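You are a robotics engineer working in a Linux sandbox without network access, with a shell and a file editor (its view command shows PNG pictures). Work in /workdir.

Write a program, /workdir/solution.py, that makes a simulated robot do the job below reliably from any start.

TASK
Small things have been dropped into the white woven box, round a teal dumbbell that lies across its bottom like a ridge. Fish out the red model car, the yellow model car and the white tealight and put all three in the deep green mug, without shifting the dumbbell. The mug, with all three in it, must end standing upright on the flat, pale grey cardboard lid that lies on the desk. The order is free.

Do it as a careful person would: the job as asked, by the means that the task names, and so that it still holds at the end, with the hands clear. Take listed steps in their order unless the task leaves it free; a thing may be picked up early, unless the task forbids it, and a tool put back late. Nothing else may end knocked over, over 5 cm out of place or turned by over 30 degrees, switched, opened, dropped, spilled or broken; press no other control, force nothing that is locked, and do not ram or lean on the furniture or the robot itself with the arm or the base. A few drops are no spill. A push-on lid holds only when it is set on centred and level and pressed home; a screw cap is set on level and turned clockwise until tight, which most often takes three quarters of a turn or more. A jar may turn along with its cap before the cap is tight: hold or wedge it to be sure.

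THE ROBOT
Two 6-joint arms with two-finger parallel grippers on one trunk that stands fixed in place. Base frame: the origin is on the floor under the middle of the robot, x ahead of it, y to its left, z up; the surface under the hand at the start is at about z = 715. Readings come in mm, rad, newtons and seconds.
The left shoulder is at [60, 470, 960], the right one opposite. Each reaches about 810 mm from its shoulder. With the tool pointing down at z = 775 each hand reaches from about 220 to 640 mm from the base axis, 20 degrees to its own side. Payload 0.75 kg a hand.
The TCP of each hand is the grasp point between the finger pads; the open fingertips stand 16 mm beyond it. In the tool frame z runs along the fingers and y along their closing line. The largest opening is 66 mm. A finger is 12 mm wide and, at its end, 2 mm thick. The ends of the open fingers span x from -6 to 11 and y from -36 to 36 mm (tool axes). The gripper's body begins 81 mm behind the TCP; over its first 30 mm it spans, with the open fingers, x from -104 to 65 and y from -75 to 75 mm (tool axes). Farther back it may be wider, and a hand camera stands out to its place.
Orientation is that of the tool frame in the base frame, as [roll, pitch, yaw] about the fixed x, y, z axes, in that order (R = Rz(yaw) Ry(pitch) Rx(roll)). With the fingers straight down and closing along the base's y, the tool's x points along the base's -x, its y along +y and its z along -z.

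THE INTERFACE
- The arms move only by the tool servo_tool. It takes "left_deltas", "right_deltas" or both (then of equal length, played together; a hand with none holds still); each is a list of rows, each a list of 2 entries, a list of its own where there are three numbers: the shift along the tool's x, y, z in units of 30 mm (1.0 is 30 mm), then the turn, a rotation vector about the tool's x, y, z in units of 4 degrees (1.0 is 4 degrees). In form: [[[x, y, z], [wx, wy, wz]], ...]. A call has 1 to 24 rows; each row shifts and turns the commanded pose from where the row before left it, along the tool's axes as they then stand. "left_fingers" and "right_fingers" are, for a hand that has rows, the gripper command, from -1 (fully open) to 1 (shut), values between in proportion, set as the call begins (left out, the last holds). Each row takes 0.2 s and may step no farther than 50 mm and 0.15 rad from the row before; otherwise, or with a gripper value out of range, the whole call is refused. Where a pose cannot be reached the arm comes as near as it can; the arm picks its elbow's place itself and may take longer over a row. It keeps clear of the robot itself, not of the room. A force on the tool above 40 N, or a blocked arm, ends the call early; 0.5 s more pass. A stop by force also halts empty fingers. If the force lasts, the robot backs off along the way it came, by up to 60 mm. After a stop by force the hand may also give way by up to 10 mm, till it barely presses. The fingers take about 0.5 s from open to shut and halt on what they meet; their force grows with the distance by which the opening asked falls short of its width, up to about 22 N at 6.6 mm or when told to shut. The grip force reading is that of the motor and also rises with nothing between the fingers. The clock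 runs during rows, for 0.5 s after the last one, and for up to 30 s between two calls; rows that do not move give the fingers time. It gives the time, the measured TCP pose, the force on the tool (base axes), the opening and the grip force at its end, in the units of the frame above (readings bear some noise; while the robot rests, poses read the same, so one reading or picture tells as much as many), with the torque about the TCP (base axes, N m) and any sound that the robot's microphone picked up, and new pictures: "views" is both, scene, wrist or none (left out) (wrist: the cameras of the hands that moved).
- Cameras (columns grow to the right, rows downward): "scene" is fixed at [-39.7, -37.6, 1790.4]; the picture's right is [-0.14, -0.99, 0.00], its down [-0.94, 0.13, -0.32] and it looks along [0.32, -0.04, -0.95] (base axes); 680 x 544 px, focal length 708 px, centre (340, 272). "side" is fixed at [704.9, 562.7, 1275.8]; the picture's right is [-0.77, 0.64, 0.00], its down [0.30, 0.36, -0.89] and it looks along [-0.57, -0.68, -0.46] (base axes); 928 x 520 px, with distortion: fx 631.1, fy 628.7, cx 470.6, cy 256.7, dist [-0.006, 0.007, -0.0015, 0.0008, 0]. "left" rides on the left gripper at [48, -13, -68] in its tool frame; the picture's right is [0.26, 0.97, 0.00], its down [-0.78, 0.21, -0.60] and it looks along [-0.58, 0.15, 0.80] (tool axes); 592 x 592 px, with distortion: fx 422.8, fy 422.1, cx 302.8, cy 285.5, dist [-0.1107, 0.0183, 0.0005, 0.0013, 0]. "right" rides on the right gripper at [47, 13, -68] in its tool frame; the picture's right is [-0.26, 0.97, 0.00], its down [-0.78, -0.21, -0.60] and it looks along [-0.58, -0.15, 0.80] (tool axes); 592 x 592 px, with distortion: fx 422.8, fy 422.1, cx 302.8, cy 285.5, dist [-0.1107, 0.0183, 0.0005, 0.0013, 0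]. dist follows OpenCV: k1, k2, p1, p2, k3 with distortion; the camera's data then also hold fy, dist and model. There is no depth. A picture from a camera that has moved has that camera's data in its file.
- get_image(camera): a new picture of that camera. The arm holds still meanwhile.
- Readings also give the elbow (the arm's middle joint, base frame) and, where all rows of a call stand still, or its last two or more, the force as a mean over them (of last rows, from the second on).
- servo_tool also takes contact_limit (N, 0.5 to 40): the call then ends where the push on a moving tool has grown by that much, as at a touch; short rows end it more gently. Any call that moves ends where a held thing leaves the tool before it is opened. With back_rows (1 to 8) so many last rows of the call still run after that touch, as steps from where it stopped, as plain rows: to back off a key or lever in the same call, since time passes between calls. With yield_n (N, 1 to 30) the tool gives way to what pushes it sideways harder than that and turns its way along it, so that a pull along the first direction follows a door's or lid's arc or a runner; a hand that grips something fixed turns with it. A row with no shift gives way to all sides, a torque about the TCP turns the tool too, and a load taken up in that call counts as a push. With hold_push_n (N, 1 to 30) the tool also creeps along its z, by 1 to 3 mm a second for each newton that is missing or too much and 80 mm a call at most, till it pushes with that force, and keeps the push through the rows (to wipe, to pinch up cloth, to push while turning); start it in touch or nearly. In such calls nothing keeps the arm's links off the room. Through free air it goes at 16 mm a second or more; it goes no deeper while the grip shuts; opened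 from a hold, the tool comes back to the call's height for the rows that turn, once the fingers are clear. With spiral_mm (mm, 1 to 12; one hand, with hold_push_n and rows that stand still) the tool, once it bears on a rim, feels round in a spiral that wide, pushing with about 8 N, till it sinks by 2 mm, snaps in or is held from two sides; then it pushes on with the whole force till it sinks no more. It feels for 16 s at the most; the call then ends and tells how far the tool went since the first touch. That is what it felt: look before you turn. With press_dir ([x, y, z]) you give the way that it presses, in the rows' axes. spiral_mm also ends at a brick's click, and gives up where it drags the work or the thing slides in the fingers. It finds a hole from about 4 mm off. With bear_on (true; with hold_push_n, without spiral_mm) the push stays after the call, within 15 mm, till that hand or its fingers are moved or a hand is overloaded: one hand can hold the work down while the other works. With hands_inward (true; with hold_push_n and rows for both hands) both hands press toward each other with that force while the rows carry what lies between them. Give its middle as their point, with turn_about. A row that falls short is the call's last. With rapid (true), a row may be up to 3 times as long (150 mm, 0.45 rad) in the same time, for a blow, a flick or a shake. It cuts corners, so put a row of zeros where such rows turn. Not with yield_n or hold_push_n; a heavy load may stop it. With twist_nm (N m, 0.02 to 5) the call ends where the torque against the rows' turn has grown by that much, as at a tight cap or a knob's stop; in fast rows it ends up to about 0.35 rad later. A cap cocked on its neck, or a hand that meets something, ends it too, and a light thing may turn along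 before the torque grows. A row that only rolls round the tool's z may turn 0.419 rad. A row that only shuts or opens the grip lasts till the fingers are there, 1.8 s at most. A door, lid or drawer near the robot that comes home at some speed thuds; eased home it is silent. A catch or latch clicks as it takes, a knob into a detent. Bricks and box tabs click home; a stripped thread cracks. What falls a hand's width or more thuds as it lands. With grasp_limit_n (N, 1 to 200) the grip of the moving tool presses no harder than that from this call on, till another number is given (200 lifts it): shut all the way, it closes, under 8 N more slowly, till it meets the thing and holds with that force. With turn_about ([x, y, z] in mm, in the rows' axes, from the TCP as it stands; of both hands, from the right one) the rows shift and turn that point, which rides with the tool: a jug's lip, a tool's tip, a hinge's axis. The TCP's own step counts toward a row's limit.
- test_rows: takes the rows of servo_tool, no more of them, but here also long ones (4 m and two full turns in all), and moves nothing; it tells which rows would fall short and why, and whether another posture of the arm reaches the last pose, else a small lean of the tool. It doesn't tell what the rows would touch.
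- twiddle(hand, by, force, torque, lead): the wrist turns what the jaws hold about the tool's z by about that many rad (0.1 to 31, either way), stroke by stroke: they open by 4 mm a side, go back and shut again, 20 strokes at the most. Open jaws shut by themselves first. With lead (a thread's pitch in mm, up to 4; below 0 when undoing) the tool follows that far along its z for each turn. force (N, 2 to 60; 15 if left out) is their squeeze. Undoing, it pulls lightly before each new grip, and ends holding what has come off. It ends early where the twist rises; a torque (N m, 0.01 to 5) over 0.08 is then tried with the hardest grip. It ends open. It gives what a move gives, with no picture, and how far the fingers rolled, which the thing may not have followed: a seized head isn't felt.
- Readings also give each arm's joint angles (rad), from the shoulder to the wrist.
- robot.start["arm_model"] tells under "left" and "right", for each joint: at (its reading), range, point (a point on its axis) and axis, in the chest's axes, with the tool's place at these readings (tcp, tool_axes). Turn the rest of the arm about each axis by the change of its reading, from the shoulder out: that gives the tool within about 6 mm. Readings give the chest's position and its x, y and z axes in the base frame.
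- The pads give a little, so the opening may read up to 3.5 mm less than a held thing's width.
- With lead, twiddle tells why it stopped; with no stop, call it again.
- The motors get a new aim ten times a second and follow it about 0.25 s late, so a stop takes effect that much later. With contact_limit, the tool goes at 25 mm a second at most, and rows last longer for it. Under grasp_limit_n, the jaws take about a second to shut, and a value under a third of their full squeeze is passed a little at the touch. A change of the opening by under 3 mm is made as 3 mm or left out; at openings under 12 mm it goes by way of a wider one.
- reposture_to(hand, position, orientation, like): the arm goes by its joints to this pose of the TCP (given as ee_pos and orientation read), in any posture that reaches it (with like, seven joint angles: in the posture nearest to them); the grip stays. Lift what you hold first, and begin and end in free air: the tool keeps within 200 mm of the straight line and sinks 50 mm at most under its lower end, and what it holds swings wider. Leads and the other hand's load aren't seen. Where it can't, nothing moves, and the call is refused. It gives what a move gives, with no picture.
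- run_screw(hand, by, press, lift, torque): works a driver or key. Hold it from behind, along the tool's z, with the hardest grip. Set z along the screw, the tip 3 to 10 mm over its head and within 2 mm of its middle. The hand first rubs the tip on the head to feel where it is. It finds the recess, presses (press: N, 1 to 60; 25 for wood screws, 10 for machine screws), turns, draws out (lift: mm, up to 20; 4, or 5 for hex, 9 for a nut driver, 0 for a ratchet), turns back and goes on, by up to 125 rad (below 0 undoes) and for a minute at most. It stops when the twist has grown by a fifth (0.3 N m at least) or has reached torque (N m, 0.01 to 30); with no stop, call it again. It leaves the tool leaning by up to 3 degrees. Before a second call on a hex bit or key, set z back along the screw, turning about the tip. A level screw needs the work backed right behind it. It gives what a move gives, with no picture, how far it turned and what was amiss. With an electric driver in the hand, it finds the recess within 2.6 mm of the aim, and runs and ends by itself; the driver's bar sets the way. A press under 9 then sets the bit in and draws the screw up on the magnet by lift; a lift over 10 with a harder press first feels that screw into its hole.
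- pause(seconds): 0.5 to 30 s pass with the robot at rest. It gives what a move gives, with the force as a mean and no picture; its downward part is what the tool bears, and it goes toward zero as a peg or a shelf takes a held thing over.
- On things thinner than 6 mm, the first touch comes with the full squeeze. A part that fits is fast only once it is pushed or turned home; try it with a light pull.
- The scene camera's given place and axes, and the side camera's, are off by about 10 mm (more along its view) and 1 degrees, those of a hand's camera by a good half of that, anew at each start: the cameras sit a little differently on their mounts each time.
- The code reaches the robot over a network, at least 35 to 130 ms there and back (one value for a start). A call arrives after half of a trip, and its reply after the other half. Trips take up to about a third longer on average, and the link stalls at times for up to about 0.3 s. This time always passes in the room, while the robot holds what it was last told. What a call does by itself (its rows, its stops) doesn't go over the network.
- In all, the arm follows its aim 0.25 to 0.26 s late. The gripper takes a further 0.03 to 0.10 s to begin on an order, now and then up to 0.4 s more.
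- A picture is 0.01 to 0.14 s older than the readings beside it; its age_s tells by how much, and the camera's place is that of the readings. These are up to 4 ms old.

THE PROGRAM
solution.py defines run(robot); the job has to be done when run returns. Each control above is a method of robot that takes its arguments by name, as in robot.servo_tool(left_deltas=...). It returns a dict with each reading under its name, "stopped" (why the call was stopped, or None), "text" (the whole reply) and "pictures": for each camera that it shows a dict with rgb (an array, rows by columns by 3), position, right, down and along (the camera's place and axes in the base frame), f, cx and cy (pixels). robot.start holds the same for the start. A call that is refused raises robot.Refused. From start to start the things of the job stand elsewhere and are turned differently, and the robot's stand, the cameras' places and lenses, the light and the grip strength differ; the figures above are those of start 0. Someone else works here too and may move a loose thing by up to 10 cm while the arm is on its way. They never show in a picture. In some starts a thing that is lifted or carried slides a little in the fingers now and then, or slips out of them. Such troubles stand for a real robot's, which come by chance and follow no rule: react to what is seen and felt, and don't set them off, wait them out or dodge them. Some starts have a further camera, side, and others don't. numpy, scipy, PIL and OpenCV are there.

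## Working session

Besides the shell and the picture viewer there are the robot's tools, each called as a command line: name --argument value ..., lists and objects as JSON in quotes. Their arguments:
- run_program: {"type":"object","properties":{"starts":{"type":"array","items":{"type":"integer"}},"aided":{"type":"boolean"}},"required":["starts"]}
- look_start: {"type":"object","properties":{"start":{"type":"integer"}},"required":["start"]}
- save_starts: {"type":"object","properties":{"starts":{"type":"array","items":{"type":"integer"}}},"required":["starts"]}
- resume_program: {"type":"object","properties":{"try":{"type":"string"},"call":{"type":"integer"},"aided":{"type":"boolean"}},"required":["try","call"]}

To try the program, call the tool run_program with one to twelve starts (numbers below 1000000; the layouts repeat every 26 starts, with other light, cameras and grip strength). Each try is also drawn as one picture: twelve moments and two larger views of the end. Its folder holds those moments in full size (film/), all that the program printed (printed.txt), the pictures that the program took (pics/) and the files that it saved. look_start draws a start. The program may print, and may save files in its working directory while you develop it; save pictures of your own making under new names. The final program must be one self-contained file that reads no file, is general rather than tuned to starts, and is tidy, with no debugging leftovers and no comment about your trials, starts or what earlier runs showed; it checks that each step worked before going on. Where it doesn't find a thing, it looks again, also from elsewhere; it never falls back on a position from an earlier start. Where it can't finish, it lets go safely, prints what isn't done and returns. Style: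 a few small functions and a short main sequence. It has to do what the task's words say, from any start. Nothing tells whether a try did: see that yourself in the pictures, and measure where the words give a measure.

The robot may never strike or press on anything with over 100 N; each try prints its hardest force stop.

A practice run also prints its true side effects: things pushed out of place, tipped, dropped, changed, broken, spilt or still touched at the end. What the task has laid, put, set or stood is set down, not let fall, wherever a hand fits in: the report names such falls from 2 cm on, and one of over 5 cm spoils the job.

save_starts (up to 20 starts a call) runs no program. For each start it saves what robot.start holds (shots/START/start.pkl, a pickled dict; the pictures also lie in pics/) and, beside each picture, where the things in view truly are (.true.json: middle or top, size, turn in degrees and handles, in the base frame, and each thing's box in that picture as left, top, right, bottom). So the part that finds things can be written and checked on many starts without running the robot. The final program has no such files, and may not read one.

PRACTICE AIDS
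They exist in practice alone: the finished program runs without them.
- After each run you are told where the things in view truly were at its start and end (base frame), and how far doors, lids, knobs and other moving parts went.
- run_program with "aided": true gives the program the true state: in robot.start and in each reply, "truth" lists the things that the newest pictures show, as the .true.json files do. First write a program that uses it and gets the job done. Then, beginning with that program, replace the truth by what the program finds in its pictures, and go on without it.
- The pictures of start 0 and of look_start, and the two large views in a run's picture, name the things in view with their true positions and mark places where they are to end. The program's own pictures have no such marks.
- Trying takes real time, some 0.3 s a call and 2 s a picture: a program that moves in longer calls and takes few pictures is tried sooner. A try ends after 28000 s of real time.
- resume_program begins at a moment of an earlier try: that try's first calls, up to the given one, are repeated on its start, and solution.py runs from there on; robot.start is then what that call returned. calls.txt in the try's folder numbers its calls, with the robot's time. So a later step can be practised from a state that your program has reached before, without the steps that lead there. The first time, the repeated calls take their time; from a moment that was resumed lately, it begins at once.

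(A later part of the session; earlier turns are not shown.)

run_program --starts '[27,28,29,31,32,33,34,35,36,46]' --aided true

```text
start 27: the program ran to its end; ended at 347 s after 200 calls; force stops 1, the hardest at 40 N; side effects: none; picture: runs/011_start27/film.png
truly, at the start (base frame, mm): model car middle [330.0, 230.0, 738.0], turned -90.0 degrees; mug middle [300.0, -102.0, 762.0], turned 122.0 degrees; model car middle [290.0, 70.0, 738.0], turned -90.0 degrees; tealight middle [370.0, 70.0, 731.0], turned -90.0 degrees; box lid middle [274.0, -300.0, 721.0], turned 174.0 degrees; dumbbell middle [330.0, 150.0, 756.0], turned 0.0 degrees; woven box middle [330.0, 150.0, 782.0], turned -90.0 degrees; model car rear wheels middle [290.0, 89.0, 729.0], turned to -0.0 degrees (shut 0.0, open 360.0); model car front wheels middle [290.0, 51.0, 729.0], turned to -0.0 degrees (shut 0.0, open 360.0); model car front wheels middle [330.0, 211.0, 729.0], turned to -0.0 degrees (shut 0.0, open 360.0); model car rear wheels middle [330.0, 249.0, 729.0], turned to -0.0 degrees (shut 0.0, open 360.0); timer dial middle [524.0, -16.0, 759.0], turned to 0.0 degrees (shut 0.0, open 270.0); massage ball middle [560.0, 140.0, 752.0], turned -90.0 degrees; stretch timer middle [520.0, -50.0, 733.0], turned -90.0 degrees; start key middle [507.0, -95.0, 751.0], slid to -0.0 (shut 0.0, open 2.0); massage ball middle [560.0, 220.0, 752.0], turned -90.0 degrees
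truly, at the end (base frame, mm): model car middle [275.0, -301.0, 798.0], turned -79.0 degrees; mug middle [267.0, -286.0, 775.0], turned 117.0 degrees; model car middle [275.0, -301.0, 772.0], turned 109.0 degrees; tealight middle [278.0, -305.0, 743.0], turned -102.0 degrees; box lid middle [275.0, -299.0, 721.0], turned 174.0 degrees; dumbbell middle [330.0, 150.0, 756.0], turned 0.0 degrees; model car front wheels middle [280.0, -321.0, 794.0], turned to 0.1 degrees (shut 0.0, open 360.0); model car rear wheels middle [282.0, -321.0, 770.0], turned to 5.4 degrees (shut 0.0, open 360.0); model car rear wheels middle [272.0, -285.0, 785.0], turned to -111.6 degrees (shut 0.0, open 360.0); model car front wheels middle [270.0, -287.0, 756.0], turned to 47.5 degrees (shut 0.0, open 360.0); left pedal middle [620.0, -638.0, 896.0], turned to -0.0 degrees (shut 0.0, open 360.0); woven box middle [330.0, 150.0, 782.0], turned -90.0 degrees; dumbbell middle [590.0, 350.0, 741.0], turned 5.0 degrees; face cloth middle [611.0, -371.0, 718.0], its own corners [[456.0, -213.0, 718.0], [453.0, -515.0, 718.0], [757.0, -523.0, 718.0], [759.0, -221.0, 718.0]], 100% lying open; massage ball middle [560.0, 220.0, 752.0], turned -90.0 degrees
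truly, parts that move: model car rear wheels turns from 0 (shut) to 360 (open) degrees: -0 at the start, -0 to -0 on the way, -0 at the end; model car front wheels turns from 0 (shut) to 360 (open) degrees: -0 at the start, -0 to -0 on the way, -0 at the end; model car front wheels turns from 0 (shut) to 360 (open) degrees: -0 at the start, -0 to -0 on the way, -0 at the end; model car rear wheels turns from 0 (shut) to 360 (open) degrees: -0 at the start, -0 to -0 on the way, 0 at the end; timer dial turns from 0 (shut) to 270 (open) degrees: 0 at the start, 0 to 0 on the way, 0 at the end; start key slides from 0 (shut) to 2 (open) mm: -0 at the start, -0 to -0 on the way, -0 at the end; model car rear wheels turns from 0 (shut) to 360 (open) degrees: -0 at the start, -0 to 5.8 on the way, 2.5 at the end; model car front wheels turns from 0 (shut) to 360 (open) degrees: -0 at the start, -0 to 0.1 on the way, 0.1 at the end

start 28: the program ran to its end; ended at 401 s after 228 calls; force stops 0; side effects: none; picture: runs/011_start28/film.png
truly, at the start (base frame, mm): model car middle [380.0, 230.0, 738.0], turned -90.0 degrees; mug middle [355.0, -79.0, 762.0], turned 150.0 degrees; model car middle [340.0, 70.0, 738.0], turned -90.0 degrees; tealight middle [420.0, 70.0, 731.0], turned -90.0 degrees; box lid middle [385.0, -249.0, 721.0], turned 88.0 degrees; dumbbell middle [380.0, 150.0, 756.0], turned 0.0 degrees; woven box middle [380.0, 150.0, 782.0], turned -90.0 degrees; model car rear wheels middle [340.0, 89.0, 729.0], turned to -0.0 degrees (shut 0.0, open 360.0); model car front wheels middle [340.0, 51.0, 729.0], turned to -0.0 degrees (shut 0.0, open 360.0); model car front wheels middle [380.0, 211.0, 729.0], turned to -0.0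 degrees (shut 0.0, open 360.0); model car rear wheels middle [380.0, 249.0, 729.0], turned to -0.0 degrees (shut 0.0, open 360.0); start key middle [557.0, -95.0, 751.0], slid to -0.0 (shut 0.0, open 2.0); timer dial middle [574.0, -16.0, 759.0], turned to 0.0 degrees (shut 0.0, open 270.0); stretch timer middle [570.0, -50.0, 733.0], turned -90.0 degrees; massage ball middle [610.0, 140.0, 752.0], turned -90.0 degrees; hourglass middle [685.0, -155.0, 777.0], turned -90.0 degrees
truly, at the end (base frame, mm): model car middle [382.0, -246.0, 791.0], turned -21.0 degrees; mug middle [367.0, -239.0, 775.0], turned 153.0 degrees; model car middle [381.0, -247.0, 765.0], turned 168.0 degrees; tealight middle [397.0, -245.0, 743.0], turned -86.0 degrees; box lid middle [386.0, -249.0, 721.0], turned 88.0 degrees; dumbbell middle [377.0, 150.0, 756.0], turned 0.0 degrees; model car front wheels middle [401.0, -253.0, 788.0], turned to -0.3 degrees (shut 0.0, open 360.0); model car rear wheels middle [367.0, -240.0, 777.0], turned to -28.8 degrees (shut 0.0, open 360.0); model car rear wheels middle [401.0, -250.0, 764.0], turned to 5.4 degrees (shut 0.0, open 360.0); model car front wheels middle [367.0, -243.0, 749.0], turned to 112.1 degrees (shut 0.0, open 360.0); woven box middle [377.0, 150.0, 782.0], turned -90.0 degrees; left pedal middle [670.0, -638.0, 896.0], turned to -0.0 degrees (shut 0.0, open 360.0); dumbbell middle [630.0, 450.0, 741.0], turned -6.0 degrees; dumbbell middle [640.0, 350.0, 741.0], turned 5.0 degrees
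truly, parts that move: model car rear wheels turns from 0 (shut) to 360 (open) degrees: -0 at the start, -0 to -0 on the way, -0 at the end; model car front wheels turns from 0 (shut) to 360 (open) degrees: -0 at the start, -0 to -0 on the way, 0 at the end; model car front wheels turns from 0 (shut) to 360 (open) degrees: -0 at the start, -0 to -0 on the way, 0 at the end; model car rear wheels turns from 0 (shut) to 360 (open) degrees: -0 at the start, -0 to -0 on the way, -0 at the end; start key slides from 0 (shut) to 2 (open) mm: -0 at the start, -0 to -0 on the way, -0 at the end; timer dial turns from 0 (shut) to 270 (open) degrees: 0 at the start, 0 to 0 on the way, 0 at the end; model car rear wheels turns from 0 (shut) to 360 (open) degrees: -0 at the start, -19.4 to 6.2 on the way, -14.9 at the end; model car front wheels turns from 0 (shut) to 360 (open) degrees: -0 at the start, -0.3 to 6.5 on the way, -0.3 at the end

start 29: the program ran to its end; ended at 342 s after 196 calls; force stops 0; side effects: none; picture: runs/011_start29/film.png
truly, at the start (base frame, mm): model car middle [380.0, 230.0, 738.0], turned -90.0 degrees; mug middle [369.0, -99.0, 762.0], turned 173.0 degrees; model car middle [340.0, 70.0, 738.0], turned -90.0 degrees; tealight middle [420.0, 70.0, 731.0], turned -90.0 degrees; box lid middle [374.0, -371.0, 721.0], turned 103.0 degrees; dumbbell middle [380.0, 150.0, 756.0], turned 0.0 degrees; woven box middle [380.0, 150.0, 782.0], turned -90.0 degrees; model car rear wheels middle [340.0, 89.0, 729.0], turned to -0.0 degrees (shut 0.0, open 360.0); model car front wheels middle [340.0, 51.0, 729.0], turned to -0.0 degrees (shut 0.0, open 360.0); start key middle [557.0, -95.0, 751.0], slid to -0.0 (shut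 0.0, open 2.0); model car front wheels middle [380.0, 211.0, 729.0], turned to -0.0 degrees (shut 0.0, open 360.0); model car rear wheels middle [380.0, 249.0, 729.0], turned to -0.0 degrees (shut 0.0, open 360.0); timer dial middle [574.0, -16.0, 759.0], turned to 0.0 degrees (shut 0.0, open 270.0); stretch timer middle [570.0, -50.0, 733.0], turned -90.0 degrees; hourglass middle [685.0, -155.0, 777.0], turned -90.0 degrees
truly, at the end (base frame, mm): model car middle [370.0, -372.0, 793.0], turned -41.0 degrees; mug middle [359.0, -365.0, 775.0], turned 170.0 degrees; model car middle [377.0, -361.0, 766.0], turned 150.0 degrees; tealight middle [374.0, -383.0, 743.0], turned -107.0 degrees; box lid middle [374.0, -371.0, 721.0], turned 103.0 degrees; dumbbell middle [380.0, 150.0, 756.0], turned 0.0 degrees; model car front wheels middle [388.0, -382.0, 794.0], turned to -3.8 degrees (shut 0.0, open 360.0); model car rear wheels middle [362.0, -360.0, 777.0], turned to -19.9 degrees (shut 0.0, open 360.0); model car rear wheels middle [392.0, -376.0, 769.0], turned to 4.8 degrees (shut 0.0, open 360.0); model car front wheels middle [364.0, -360.0, 749.0], turned to 94.3 degrees (shut 0.0, open 360.0); woven box middle [380.0, 150.0, 782.0], turned -90.0 degrees; left pedal middle [670.0, -638.0, 896.0], turned to -0.0 degrees (shut 0.0, open 360.0); dumbbell middle [630.0, 450.0, 741.0], turned -6.0 degrees; dumbbell middle [640.0, 350.0, 741.0], turned 5.0 degrees
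truly, parts that move: model car rear wheels turns from 0 (shut) to 360 (open) degrees: -0 at the start, -0 to -0 on the way, 0 at the end; model car front wheels turns from 0 (shut) to 360 (open) degrees: -0 at the start, -0 to -0 on the way, 0 at the end; start key slides from 0 (shut) to 2 (open) mm: -0 at the start, -0 to -0 on the way, -0 at the end; model car front wheels turns from 0 (shut) to 360 (open) degrees: -0 at the start, -0 to -0 on the way, 0 at the end; model car rear wheels turns from 0 (shut) to 360 (open) degrees: -0 at the start, -0 to -0 on the way, 0 at the end; timer dial turns from 0 (shut) to 270 (open) degrees: 0 at the start, 0 to 0 on the way, 0 at the end; model car rear wheels turns from 0 (shut) to 360 (open) degrees: -0 at the start, -0 to 3.5 on the way, 2.2 at the end; model car front wheels turns from 0 (shut) to 360 (open) degrees: -0 at the start, -3.8 to -0 on the way, -3.8 at the end

start 31: the program ran to its end; ended at 475 s after 273 calls; force stops 1, the hardest at 52 N; side effects: none; picture: runs/011_start31/film.png
truly, at the start (base frame, mm): model car middle [430.0, 280.0, 738.0], turned -90.0 degrees; mug middle [377.0, -32.0, 762.0], turned -62.0 degrees; model car middle [390.0, 120.0, 738.0], turned -90.0 degrees; tealight middle [470.0, 120.0, 731.0], turned -90.0 degrees; box lid middle [412.0, -284.0, 721.0], turned 154.0 degrees; dumbbell middle [430.0, 200.0, 756.0], turned 0.0 degrees; woven box middle [430.0, 200.0, 782.0], turned -90.0 degrees; model car rear wheels middle [390.0, 139.0, 729.0], turned to -0.0 degrees (shut 0.0, open 360.0); model car front wheels middle [390.0, 101.0, 729.0], turned to -0.0 degrees (shut 0.0, open 360.0); model car front wheels middle [430.0, 261.0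, 729.0], turned to -0.0 degrees (shut 0.0, open 360.0); model car rear wheels middle [430.0, 299.0, 729.0], turned to -0.0 degrees (shut 0.0, open 360.0); start key middle [607.0, -45.0, 751.0], slid to -0.0 (shut 0.0, open 2.0); stretch timer middle [620.0, 0.0, 733.0], turned -90.0 degrees; timer dial middle [625.0, 34.0, 759.0], turned to 0.0 degrees (shut 0.0, open 270.0)
truly, at the end (base frame, mm): model car middle [406.0, -284.0, 789.0], turned 6.0 degrees; mug middle [413.0, -301.0, 775.0], turned -71.0 degrees; model car middle [406.0, -284.0, 764.0], turned -173.0 degrees; tealight middle [420.0, -291.0, 743.0], turned 179.0 degrees; box lid middle [413.0, -285.0, 721.0], turned 154.0 degrees; dumbbell middle [431.0, 199.0, 756.0], turned 0.0 degrees; model car rear wheels middle [389.0, -287.0, 777.0], turned to -92.4 degrees (shut 0.0, open 360.0); model car front wheels middle [426.0, -282.0, 784.0], turned to 0.5 degrees (shut 0.0, open 360.0); woven box middle [431.0, 199.0, 782.0], turned -90.0 degrees
truly, parts that move: model car rear wheels turns from 0 (shut) to 360 (open) degrees: -0 at the start, -0 to -0 on the way, -0 at the end; model car front wheels turns from 0 (shut) to 360 (open) degrees: -0 at the start, -0 to -0 on the way, 0 at the end; model car front wheels turns from 0 (shut) to 360 (open) degrees: -0 at the start, -0 to -0 on the way, -0 at the end; model car rear wheels turns from 0 (shut) to 360 (open) degrees: -0 at the start, -0 to -0 on the way, -0 at the end; start key slides from 0 (shut) to 2 (open) mm: -0 at the start, -0 to -0 on the way, -0 at the end; timer dial turns from 0 (shut) to 270 (open) degrees: 0 at the start, 0 to 0 on the way, 0 at the end; model car front wheels turns from 0 (shut) to 360 (open) degrees: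 -0 at the start, -0.4 to 6 on the way, 0.5 at the end; left pedal turns from 0 (shut) to 360 (open) degrees: -0 at the start, -0 to -0 on the way, -0 at the end

start 32: the program did not end by itself; ended at 315 s after 196 calls; force stops 1, the hardest at 40 N; side effects: none; picture: runs/011_start32/film.png
truly, at the start (base frame, mm): model car middle [380.0, 180.0, 738.0], turned -90.0 degrees; mug middle [296.0, -134.0, 762.0], turned -68.0 degrees; model car middle [340.0, 20.0, 738.0], turned -90.0 degrees; tealight middle [420.0, 20.0, 731.0], turned -90.0 degrees; box lid middle [347.0, -413.0, 721.0], turned 90.0 degrees; dumbbell middle [380.0, 100.0, 756.0], turned 0.0 degrees; woven box middle [380.0, 100.0, 782.0], turned -90.0 degrees; model car rear wheels middle [340.0, 39.0, 729.0], turned to -0.0 degrees (shut 0.0, open 360.0); model car front wheels middle [340.0, 1.0, 729.0], turned to -0.0 degrees (shut 0.0, open 360.0); model car front wheels middle [380.0, 161.0, 729.0], turned to -0.0 degrees (shut 0.0, open 360.0); model car rear wheels middle [380.0, 199.0, 729.0], turned to -0.0 degrees (shut 0.0, open 360.0); timer dial middle [574.0, -66.0, 759.0], turned to 0.0 degrees (shut 0.0, open 270.0); start key middle [557.0, -145.0, 751.0], slid to -0.0 (shut 0.0, open 2.0); massage ball middle [610.0, 90.0, 752.0], turned -90.0 degrees; massage ball middle [610.0, 170.0, 752.0], turned -90.0 degrees; stretch timer middle [570.0, -100.0, 733.0], turned -90.0 degrees
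truly, at the end (base frame, mm): model car middle [343.0, -408.0, 795.0], turned -70.0 degrees; mug middle [351.0, -429.0, 775.0], turned -71.0 degrees; model car middle [345.0, -414.0, 767.0], turned 95.0 degrees; tealight middle [351.0, -414.0, 743.0], turned -98.0 degrees; box lid middle [348.0, -413.0, 721.0], turned 90.0 degrees; dumbbell middle [380.0, 100.0, 756.0], turned 0.0 degrees; model car front wheels middle [351.0, -428.0, 795.0], turned to 313.1 degrees (shut 0.0, open 360.0); model car rear wheels middle [339.0, -396.0, 778.0], turned to -379.1 degrees (shut 0.0, open 360.0); model car rear wheels middle [346.0, -427.0, 784.0], turned to -492.5 degrees (shut 0.0, open 360.0); model car front wheels middle [343.0, -393.0, 767.0], turned to -33.9 degrees (shut 0.0, open 360.0); start key middle [557.0, -145.0, 751.0], slid to -0.0 (shut 0.0, open 2.0); stretch timer middle [570.0, -100.0, 733.0], turned -90.0 degrees; hourglass middle [685.0, -205.0, 777.0], turned -90.0 degrees; face cloth middle [661.0, -421.0, 718.0], its own corners [[506.0, -263.0, 718.0], [503.0, -565.0, 718.0], [807.0, -573.0, 718.0], [809.0, -271.0, 718.0]], 100% lying open; timer dial middle [574.0, -66.0, 759.0], turned to 0.0 degrees (shut 0.0, open 270.0); dumbbell middle [630.0, 400.0, 741.0], turned -6.0 degrees
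truly, parts that move: model car rear wheels turns from 0 (shut) to 360 (open) degrees: -0 at the start, -0 to -0 on the way, 0 at the end; model car front wheels turns from 0 (shut) to 360 (open) degrees: -0 at the start, -0 to -0 on the way, 0 at the end; model car front wheels turns from 0 (shut) to 360 (open) degrees: -0 at the start, -0 to -0 on the way, 0 at the end; model car rear wheels turns from 0 (shut) to 360 (open) degrees: -0 at the start, -0 to -0 on the way, 0 at the end; timer dial turns from 0 (shut) to 270 (open) degrees: 0 at the start, 0 to 0 on the way, 0 at the end; start key slides from 0 (shut) to 2 (open) mm: -0 at the start, -0 to -0 on the way, -0 at the end; model car rear wheels turns from 0 (shut) to 360 (open) degrees: -0 at the start, -0 to 4.1 on the way, 4.1 at the end; model car front wheels turns from 0 (shut) to 360 (open) degrees: -0 at the start, -8.6 to 357.6 on the way, 357.6 at the end

start 33: the program ran to its end; ended at 356 s after 194 calls; force stops 1, the hardest at 40 N; side effects: none; picture: runs/011_start33/film.png
truly, at the start (base frame, mm): model car middle [380.0, 180.0, 738.0], turned -90.0 degrees; mug middle [396.0, -146.0, 762.0], turned 39.0 degrees; model car middle [340.0, 20.0, 738.0], turned -90.0 degrees; tealight middle [420.0, 20.0, 731.0], turned -90.0 degrees; box lid middle [358.0, -377.0, 721.0], turned -145.0 degrees; dumbbell middle [380.0, 100.0, 756.0], turned 0.0 degrees; woven box middle [380.0, 100.0, 782.0], turned -90.0 degrees; model car rear wheels middle [340.0, 39.0, 729.0], turned to -0.0 degrees (shut 0.0, open 360.0); model car front wheels middle [340.0, 1.0, 729.0], turned to -0.0 degrees (shut 0.0, open 360.0); model car front wheels middle [380.0, 161.0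, 729.0], turned to -0.0 degrees (shut 0.0, open 360.0); model car rear wheels middle [380.0, 199.0, 729.0], turned to -0.0 degrees (shut 0.0, open 360.0); start key middle [557.0, -145.0, 751.0], slid to -0.0 (shut 0.0, open 2.0); timer dial middle [575.0, -65.0, 759.0], turned to 0.0 degrees (shut 0.0, open 270.0); massage ball middle [610.0, 90.0, 752.0], turned -90.0 degrees; stretch timer middle [570.0, -100.0, 733.0], turned -90.0 degrees
truly, at the end (base frame, mm): model car middle [297.0, 206.0, 738.0], turned -90.0 degrees; mug middle [396.0, -146.0, 762.0], turned 39.0 degrees; model car middle [383.0, -142.0, 769.0], turned -121.0 degrees; tealight middle [373.0, -165.0, 730.0], turned -55.0 degrees; box lid middle [358.0, -377.0, 721.0], turned -145.0 degrees; dumbbell middle [383.0, 97.0, 756.0], turned 0.0 degrees; model car rear wheels middle [297.0, 225.0, 729.0], turned to -232.0 degrees (shut 0.0, open 360.0); model car front wheels middle [297.0, 187.0, 729.0], turned to -219.2 degrees (shut 0.0, open 360.0); model car rear wheels middle [391.0, -145.0, 788.0], turned to 8.3 degrees (shut 0.0, open 360.0); model car front wheels middle [386.0, -152.0, 751.0], turned to -4.1 degrees (shut 0.0, open 360.0); dumbbell middle [630.0, 400.0, 741.0], turned -6.0 degrees; left pedal middle [670.0, -688.0, 896.0], turned to -0.0 degrees (shut 0.0, open 360.0)
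truly, parts that move: model car rear wheels turns from 0 (shut) to 360 (open) degrees: -0 at the start, -0 to -0 on the way, 0 at the end; model car front wheels turns from 0 (shut) to 360 (open) degrees: -0 at the start, -0 to -0 on the way, 0 at the end; model car front wheels turns from 0 (shut) to 360 (open) degrees: -0 at the start, -0 to -0 on the way, 0 at the end; model car rear wheels turns from 0 (shut) to 360 (open) degrees: -0 at the start, -0 to -0 on the way, 0 at the end; start key slides from 0 (shut) to 2 (open) mm: -0 at the start, -0 to -0 on the way, -0 at the end; timer dial turns from 0 (shut) to 270 (open) degrees: 0 at the start, 0 to 0 on the way, 0 at the end; model car rear wheels turns from 0 (shut) to 360 (open) degrees: -0 at the start, -232 to 8.3 on the way, -232 at the end; model car front wheels turns from 0 (shut) to 360 (open) degrees: -0 at the start, -219.2 to -0 on the way, -219.2 at the end
Not done: the fingers can't get round the yellow car

start 34: the program did not end by itself; ended at 298 s after 190 calls; force stops 0; side effects: none; picture: runs/011_start34/film.png
truly, at the start (base frame, mm): model car middle [430.0, 230.0, 738.0], turned -90.0 degrees; mug middle [349.0, -132.0, 762.0], turned -76.0 degrees; model car middle [390.0, 70.0, 738.0], turned -90.0 degrees; tealight middle [470.0, 70.0, 731.0], turned -90.0 degrees; box lid middle [413.0, -311.0, 721.0], turned 85.0 degrees; dumbbell middle [430.0, 150.0, 756.0], turned 0.0 degrees; woven box middle [430.0, 150.0, 782.0], turned -90.0 degrees; model car rear wheels middle [390.0, 89.0, 729.0], turned to -0.0 degrees (shut 0.0, open 360.0); model car front wheels middle [390.0, 51.0, 729.0], turned to -0.0 degrees (shut 0.0, open 360.0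); model car front wheels middle [430.0, 211.0, 729.0], turned to -0.0 degrees (shut 0.0, open 360.0); model car rear wheels middle [430.0, 249.0, 729.0], turned to -0.0 degrees (shut 0.0, open 360.0); timer dial middle [624.0, -16.0, 759.0], turned to 0.0 degrees (shut 0.0, open 270.0); massage ball middle [660.0, 140.0, 752.0], turned -90.0 degrees; start key middle [607.0, -95.0, 751.0], slid to -0.0 (shut 0.0, open 2.0); stretch timer middle [620.0, -50.0, 733.0], turned -90.0 degrees; massage ball middle [660.0, 220.0, 752.0], turned -90.0 degrees
truly, at the end (base frame, mm): model car middle [345.0, -115.0, 779.0], turned -25.0 degrees; mug middle [349.0, -132.0, 762.0], turned -76.0 degrees; model car middle [344.0, -115.0, 753.0], turned 155.0 degrees; tealight middle [349.0, -118.0, 730.0], turned -46.0 degrees; box lid middle [413.0, -311.0, 721.0], turned 85.0 degrees; dumbbell middle [430.0, 150.0, 756.0], turned 0.0 degrees; model car front wheels middle [363.0, -123.0, 773.0], turned to -15.9 degrees (shut 0.0, open 360.0); model car rear wheels middle [363.0, -123.0, 749.0], turned to -6.0 degrees (shut 0.0, open 360.0); model car rear wheels middle [329.0, -107.0, 767.0], turned to -22.4 degrees (shut 0.0, open 360.0); left pedal middle [720.0, -638.0, 896.0], turned to -0.0 degrees (shut 0.0, open 360.0); model car front wheels middle [329.0, -107.0, 740.0], turned to 37.2 degrees (shut 0.0, open 360.0); face cloth middle [711.0, -371.0, 718.0], its own corners [[556.0, -213.0, 718.0], [553.0, -515.0, 718.0], [857.0, -523.0, 718.0], [859.0, -221.0, 718.0]], 100% lying open; woven box middle [430.0, 150.0, 782.0], turned -90.0 degrees; start key middle [607.0, -95.0, 751.0], slid to -0.0 (shut 0.0, open 2.0)
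truly, parts that move: model car rear wheels turns from 0 (shut) to 360 (open) degrees: -0 at the start, -0 to -0 on the way, 0 at the end; model car front wheels turns from 0 (shut) to 360 (open) degrees: -0 at the start, -1.6 to -0 on the way, -1.6 at the end; model car front wheels turns from 0 (shut) to 360 (open) degrees: -0 at the start, -0 to -0 on the way, 0 at the end; model car rear wheels turns from 0 (shut) to 360 (open) degrees: -0 at the start, -0 to -0 on the way, 0 at the end; timer dial turns from 0 (shut) to 270 (open) degrees: 0 at the start, 0 to 0 on the way, 0 at the end; start key slides from 0 (shut) to 2 (open) mm: -0 at the start, -0 to -0 on the way, -0 at the end; model car rear wheels turns from 0 (shut) to 360 (open) degrees: -0 at the start, -0 to 2.6 on the way, 2.6 at the end; model car front wheels turns from 0 (shut) to 360 (open) degrees: -0 at the start, -19 to 36.6 on the way, 2.5 at the end

start 35: the program ran to its end; ended at 338 s after 200 calls; force stops 0; side effects: none; picture: runs/011_start35/film.png
truly, at the start (base frame, mm): model car middle [380.0, 280.0, 738.0], turned -90.0 degrees; mug middle [410.0, -52.0, 762.0], turned -65.0 degrees; model car middle [340.0, 120.0, 738.0], turned -90.0 degrees; tealight middle [420.0, 120.0, 731.0], turned -90.0 degrees; box lid middle [369.0, -302.0, 721.0], turned -27.0 degrees; dumbbell middle [380.0, 200.0, 756.0], turned 0.0 degrees; woven box middle [380.0, 200.0, 782.0], turned -90.0 degrees; model car rear wheels middle [340.0, 139.0, 729.0], turned to -0.0 degrees (shut 0.0, open 360.0); model car front wheels middle [340.0, 101.0, 729.0], turned to -0.0 degrees (shut 0.0, open 360.0); model car front wheels middle [380.0, 261.0, 729.0], turned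 to -0.0 degrees (shut 0.0, open 360.0); start key middle [557.0, -45.0, 751.0], slid to -0.0 (shut 0.0, open 2.0); model car rear wheels middle [380.0, 299.0, 729.0], turned to -0.0 degrees (shut 0.0, open 360.0); timer dial middle [575.0, 35.0, 759.0], turned to 0.0 degrees (shut 0.0, open 270.0); stretch timer middle [570.0, 0.0, 733.0], turned -90.0 degrees; massage ball middle [610.0, 190.0, 752.0], turned -90.0 degrees; hourglass middle [685.0, -105.0, 777.0], turned -90.0 degrees
truly, at the end (base frame, mm): model car middle [382.0, -285.0, 783.0], turned 76.0 degrees; mug middle [381.0, -318.0, 775.0], turned -66.0 degrees; model car middle [359.0, -306.0, 783.0], turned -24.0 degrees; tealight middle [373.0, -306.0, 743.0], turned -87.0 degrees; box lid middle [369.0, -302.0, 721.0], turned -27.0 degrees; dumbbell middle [380.0, 200.0, 756.0], turned 0.0 degrees; model car rear wheels middle [367.0, -304.0, 802.0], turned to -77.0 degrees (shut 0.0, open 360.0); model car front wheels middle [373.0, -285.0, 802.0], turned to -181.5 degrees (shut 0.0, open 360.0); model car front wheels middle [367.0, -304.0, 764.0], turned to 4.9 degrees (shut 0.0, open 360.0); model car rear wheels middle [373.0, -287.0, 764.0], turned to -176.3 degrees (shut 0.0, open 360.0); woven box middle [380.0, 200.0, 782.0], turned -90.0 degrees; left pedal middle [670.0, -588.0, 896.0], turned to -0.0 degrees (shut 0.0, open 360.0); dumbbell middle [630.0, 500.0, 741.0], turned -6.0 degrees; dumbbell middle [640.0, 400.0, 741.0], turned 5.0 degrees; massage ball middle [610.0, 270.0, 752.0], turned -90.0 degrees
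truly, parts that move: model car rear wheels turns from 0 (shut) to 360 (open) degrees: -0 at the start, -0 to -0 on the way, 0 at the end; model car front wheels turns from 0 (shut) to 360 (open) degrees: -0 at the start, -0 to -0 on the way, 0 at the end; model car front wheels turns from 0 (shut) to 360 (open) degrees: -0 at the start, -0 to -0 on the way, 0 at the end; start key slides from 0 (shut) to 2 (open) mm: -0 at the start, -0 to -0 on the way, -0 at the end; model car rear wheels turns from 0 (shut) to 360 (open) degrees: -0 at the start, -0 to -0 on the way, 0 at the end; timer dial turns from 0 (shut) to 270 (open) degrees: 0 at the start, 0 to 0 on the way, 0 at the end; model car front wheels turns from 0 (shut) to 360 (open) degrees: -0 at the start, -177.6 to 9 on the way, -177.6 at the end; left pedal turns from 0 (shut) to 360 (open) degrees: -0 at the start, -0 to -0 on the way, -0 at the end

start 36: the program ran to its end; ended at 392 s after 221 calls; force stops 0; side effects: none; picture: runs/011_start36/film.png
truly, at the start (base frame, mm): model car middle [380.0, 230.0, 738.0], turned -90.0 degrees; mug middle [306.0, -180.0, 762.0], turned -86.0 degrees; model car middle [340.0, 70.0, 738.0], turned -90.0 degrees; tealight middle [420.0, 70.0, 731.0], turned -90.0 degrees; box lid middle [335.0, -391.0, 721.0], turned -75.0 degrees; dumbbell middle [380.0, 150.0, 756.0], turned 0.0 degrees; woven box middle [380.0, 150.0, 782.0], turned -90.0 degrees; model car rear wheels middle [340.0, 89.0, 729.0], turned to -0.0 degrees (shut 0.0, open 360.0); model car front wheels middle [340.0, 51.0, 729.0], turned to -0.0 degrees (shut 0.0, open 360.0); model car front wheels middle [380.0, 211.0, 729.0], turned to -0.0 degrees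 (shut 0.0, open 360.0); model car rear wheels middle [380.0, 249.0, 729.0], turned to -0.0 degrees (shut 0.0, open 360.0); timer dial middle [574.0, -16.0, 759.0], turned to 0.0 degrees (shut 0.0, open 270.0); start key middle [557.0, -95.0, 751.0], slid to -0.0 (shut 0.0, open 2.0); massage ball middle [610.0, 140.0, 752.0], turned -90.0 degrees; stretch timer middle [570.0, -50.0, 733.0], turned -90.0 degrees; massage ball middle [610.0, 220.0, 752.0], turned -90.0 degrees
truly, at the end (base frame, mm): model car middle [343.0, -405.0, 771.0], turned -39.0 degrees; mug middle [337.0, -411.0, 775.0], turned -87.0 degrees; model car middle [325.0, -378.0, 783.0], turned -75.0 degrees; tealight middle [322.0, -391.0, 743.0], turned -126.0 degrees; box lid middle [335.0, -391.0, 721.0], turned -75.0 degrees; dumbbell middle [381.0, 149.0, 756.0], turned 0.0 degrees; model car rear wheels middle [329.0, -386.0, 802.0], turned to -210.5 degrees (shut 0.0, open 360.0); model car front wheels middle [350.0, -414.0, 789.0], turned to 55.3 degrees (shut 0.0, open 360.0); model car front wheels middle [329.0, -386.0, 764.0], turned to -144.2 degrees (shut 0.0, open 360.0); model car rear wheels middle [346.0, -411.0, 751.0], turned to -162.4 degrees (shut 0.0, open 360.0); woven box middle [381.0, 149.0, 782.0], turned -90.0 degrees; left pedal middle [670.0, -638.0, 896.0], turned to -0.0 degrees (shut 0.0, open 360.0)
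truly, parts that move: model car rear wheels turns from 0 (shut) to 360 (open) degrees: -0 at the start, -0 to -0 on the way, -0 at the end; model car front wheels turns from 0 (shut) to 360 (open) degrees: -0 at the start, -0 to -0 on the way, 0 at the end; model car front wheels turns from 0 (shut) to 360 (open) degrees: -0 at the start, -0 to -0 on the way, 0 at the end; model car rear wheels turns from 0 (shut) to 360 (open) degrees: -0 at the start, -5.9 to -0 on the way, -5.9 at the end; timer dial turns from 0 (shut) to 270 (open) degrees: 0 at the start, 0 to 0 on the way, 0 at the end; start key slides from 0 (shut) to 2 (open) mm: -0 at the start, -0 to -0 on the way, -0 at the end; model car rear wheels turns from 0 (shut) to 360 (open) degrees: -0 at the start, -6 to 13 on the way, -5.3 at the end; model car front wheels turns from 0 (shut) to 360 (open) degrees: -0 at the start, -15.5 to 59.1 on the way, 59.1 at the end

start 46: the program ran to its end; ended at 381 s after 222 calls; force stops 0; side effects: none; picture: runs/011_start46/film.png
truly, at the start (base frame, mm): model car middle [430.0, 230.0, 738.0], turned -90.0 degrees; mug middle [468.0, -75.0, 762.0], turned -13.0 degrees; model car middle [390.0, 70.0, 738.0], turned -90.0 degrees; tealight middle [470.0, 70.0, 731.0], turned -90.0 degrees; box lid middle [423.0, -358.0, 721.0], turned 91.0 degrees; dumbbell middle [430.0, 150.0, 756.0], turned 0.0 degrees; woven box middle [430.0, 150.0, 782.0], turned -90.0 degrees; model car rear wheels middle [390.0, 89.0, 729.0], turned to -0.0 degrees (shut 0.0, open 360.0); model car front wheels middle [390.0, 51.0, 729.0], turned to -0.0 degrees (shut 0.0, open 360.0); model car front wheels middle [430.0, 211.0, 729.0], turned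 to -0.0 degrees (shut 0.0, open 360.0); model car rear wheels middle [430.0, 249.0, 729.0], turned to -0.0 degrees (shut 0.0, open 360.0); timer dial middle [625.0, -15.0, 759.0], turned to 0.0 degrees (shut 0.0, open 270.0); massage ball middle [660.0, 140.0, 752.0], turned -90.0 degrees; stretch timer middle [620.0, -50.0, 733.0], turned -90.0 degrees; start key middle [607.0, -95.0, 751.0], slid to -0.0 (shut 0.0, open 2.0); massage ball middle [660.0, 220.0, 752.0], turned -90.0 degrees
truly, at the end (base frame, mm): model car middle [419.0, -352.0, 797.0], turned -7.0 degrees; mug middle [439.0, -360.0, 775.0], turned -8.0 degrees; model car middle [420.0, -359.0, 772.0], turned -176.0 degrees; tealight middle [427.0, -368.0, 743.0], turned -82.0 degrees; box lid middle [424.0, -357.0, 721.0], turned 91.0 degrees; dumbbell middle [430.0, 150.0, 756.0], turned 0.0 degrees; model car front wheels middle [440.0, -357.0, 798.0], turned to 84.9 degrees (shut 0.0, open 360.0); model car rear wheels middle [406.0, -353.0, 781.0], turned to -19.8 degrees (shut 0.0, open 360.0); model car rear wheels middle [441.0, -360.0, 774.0], turned to -36.1 degrees (shut 0.0, open 360.0); model car front wheels middle [408.0, -363.0, 755.0], turned to 35.8 degrees (shut 0.0, open 360.0); woven box middle [430.0, 150.0, 782.0], turned -90.0 degrees
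truly, parts that move: model car rear wheels turns from 0 (shut) to 360 (open) degrees: -0 at the start, -0 to -0 on the way, 0 at the end; model car front wheels turns from 0 (shut) to 360 (open) degrees: -0 at the start, -0 to -0 on the way, 0 at the end; model car front wheels turns from 0 (shut) to 360 (open) degrees: -0 at the start, -0 to 0.7 on the way, 0.7 at the end; model car rear wheels turns from 0 (shut) to 360 (open) degrees: -0 at the start, -0 to 0.7 on the way, 0.7 at the end; timer dial turns from 0 (shut) to 270 (open) degrees: 0 at the start, 0 to 0 on the way, 0 at the end; start key slides from 0 (shut) to 2 (open) mm: -0 at the start, -0 to -0 on the way, -0 at the end; model car rear wheels turns from 0 (shut) to 360 (open) degrees: -0 at the start, -0 to -0 on the way, -0 at the end; model car front wheels turns from 0 (shut) to 360 (open) degrees: -0 at the start, -0 to 1.4 on the way, 0.8 at the end
```

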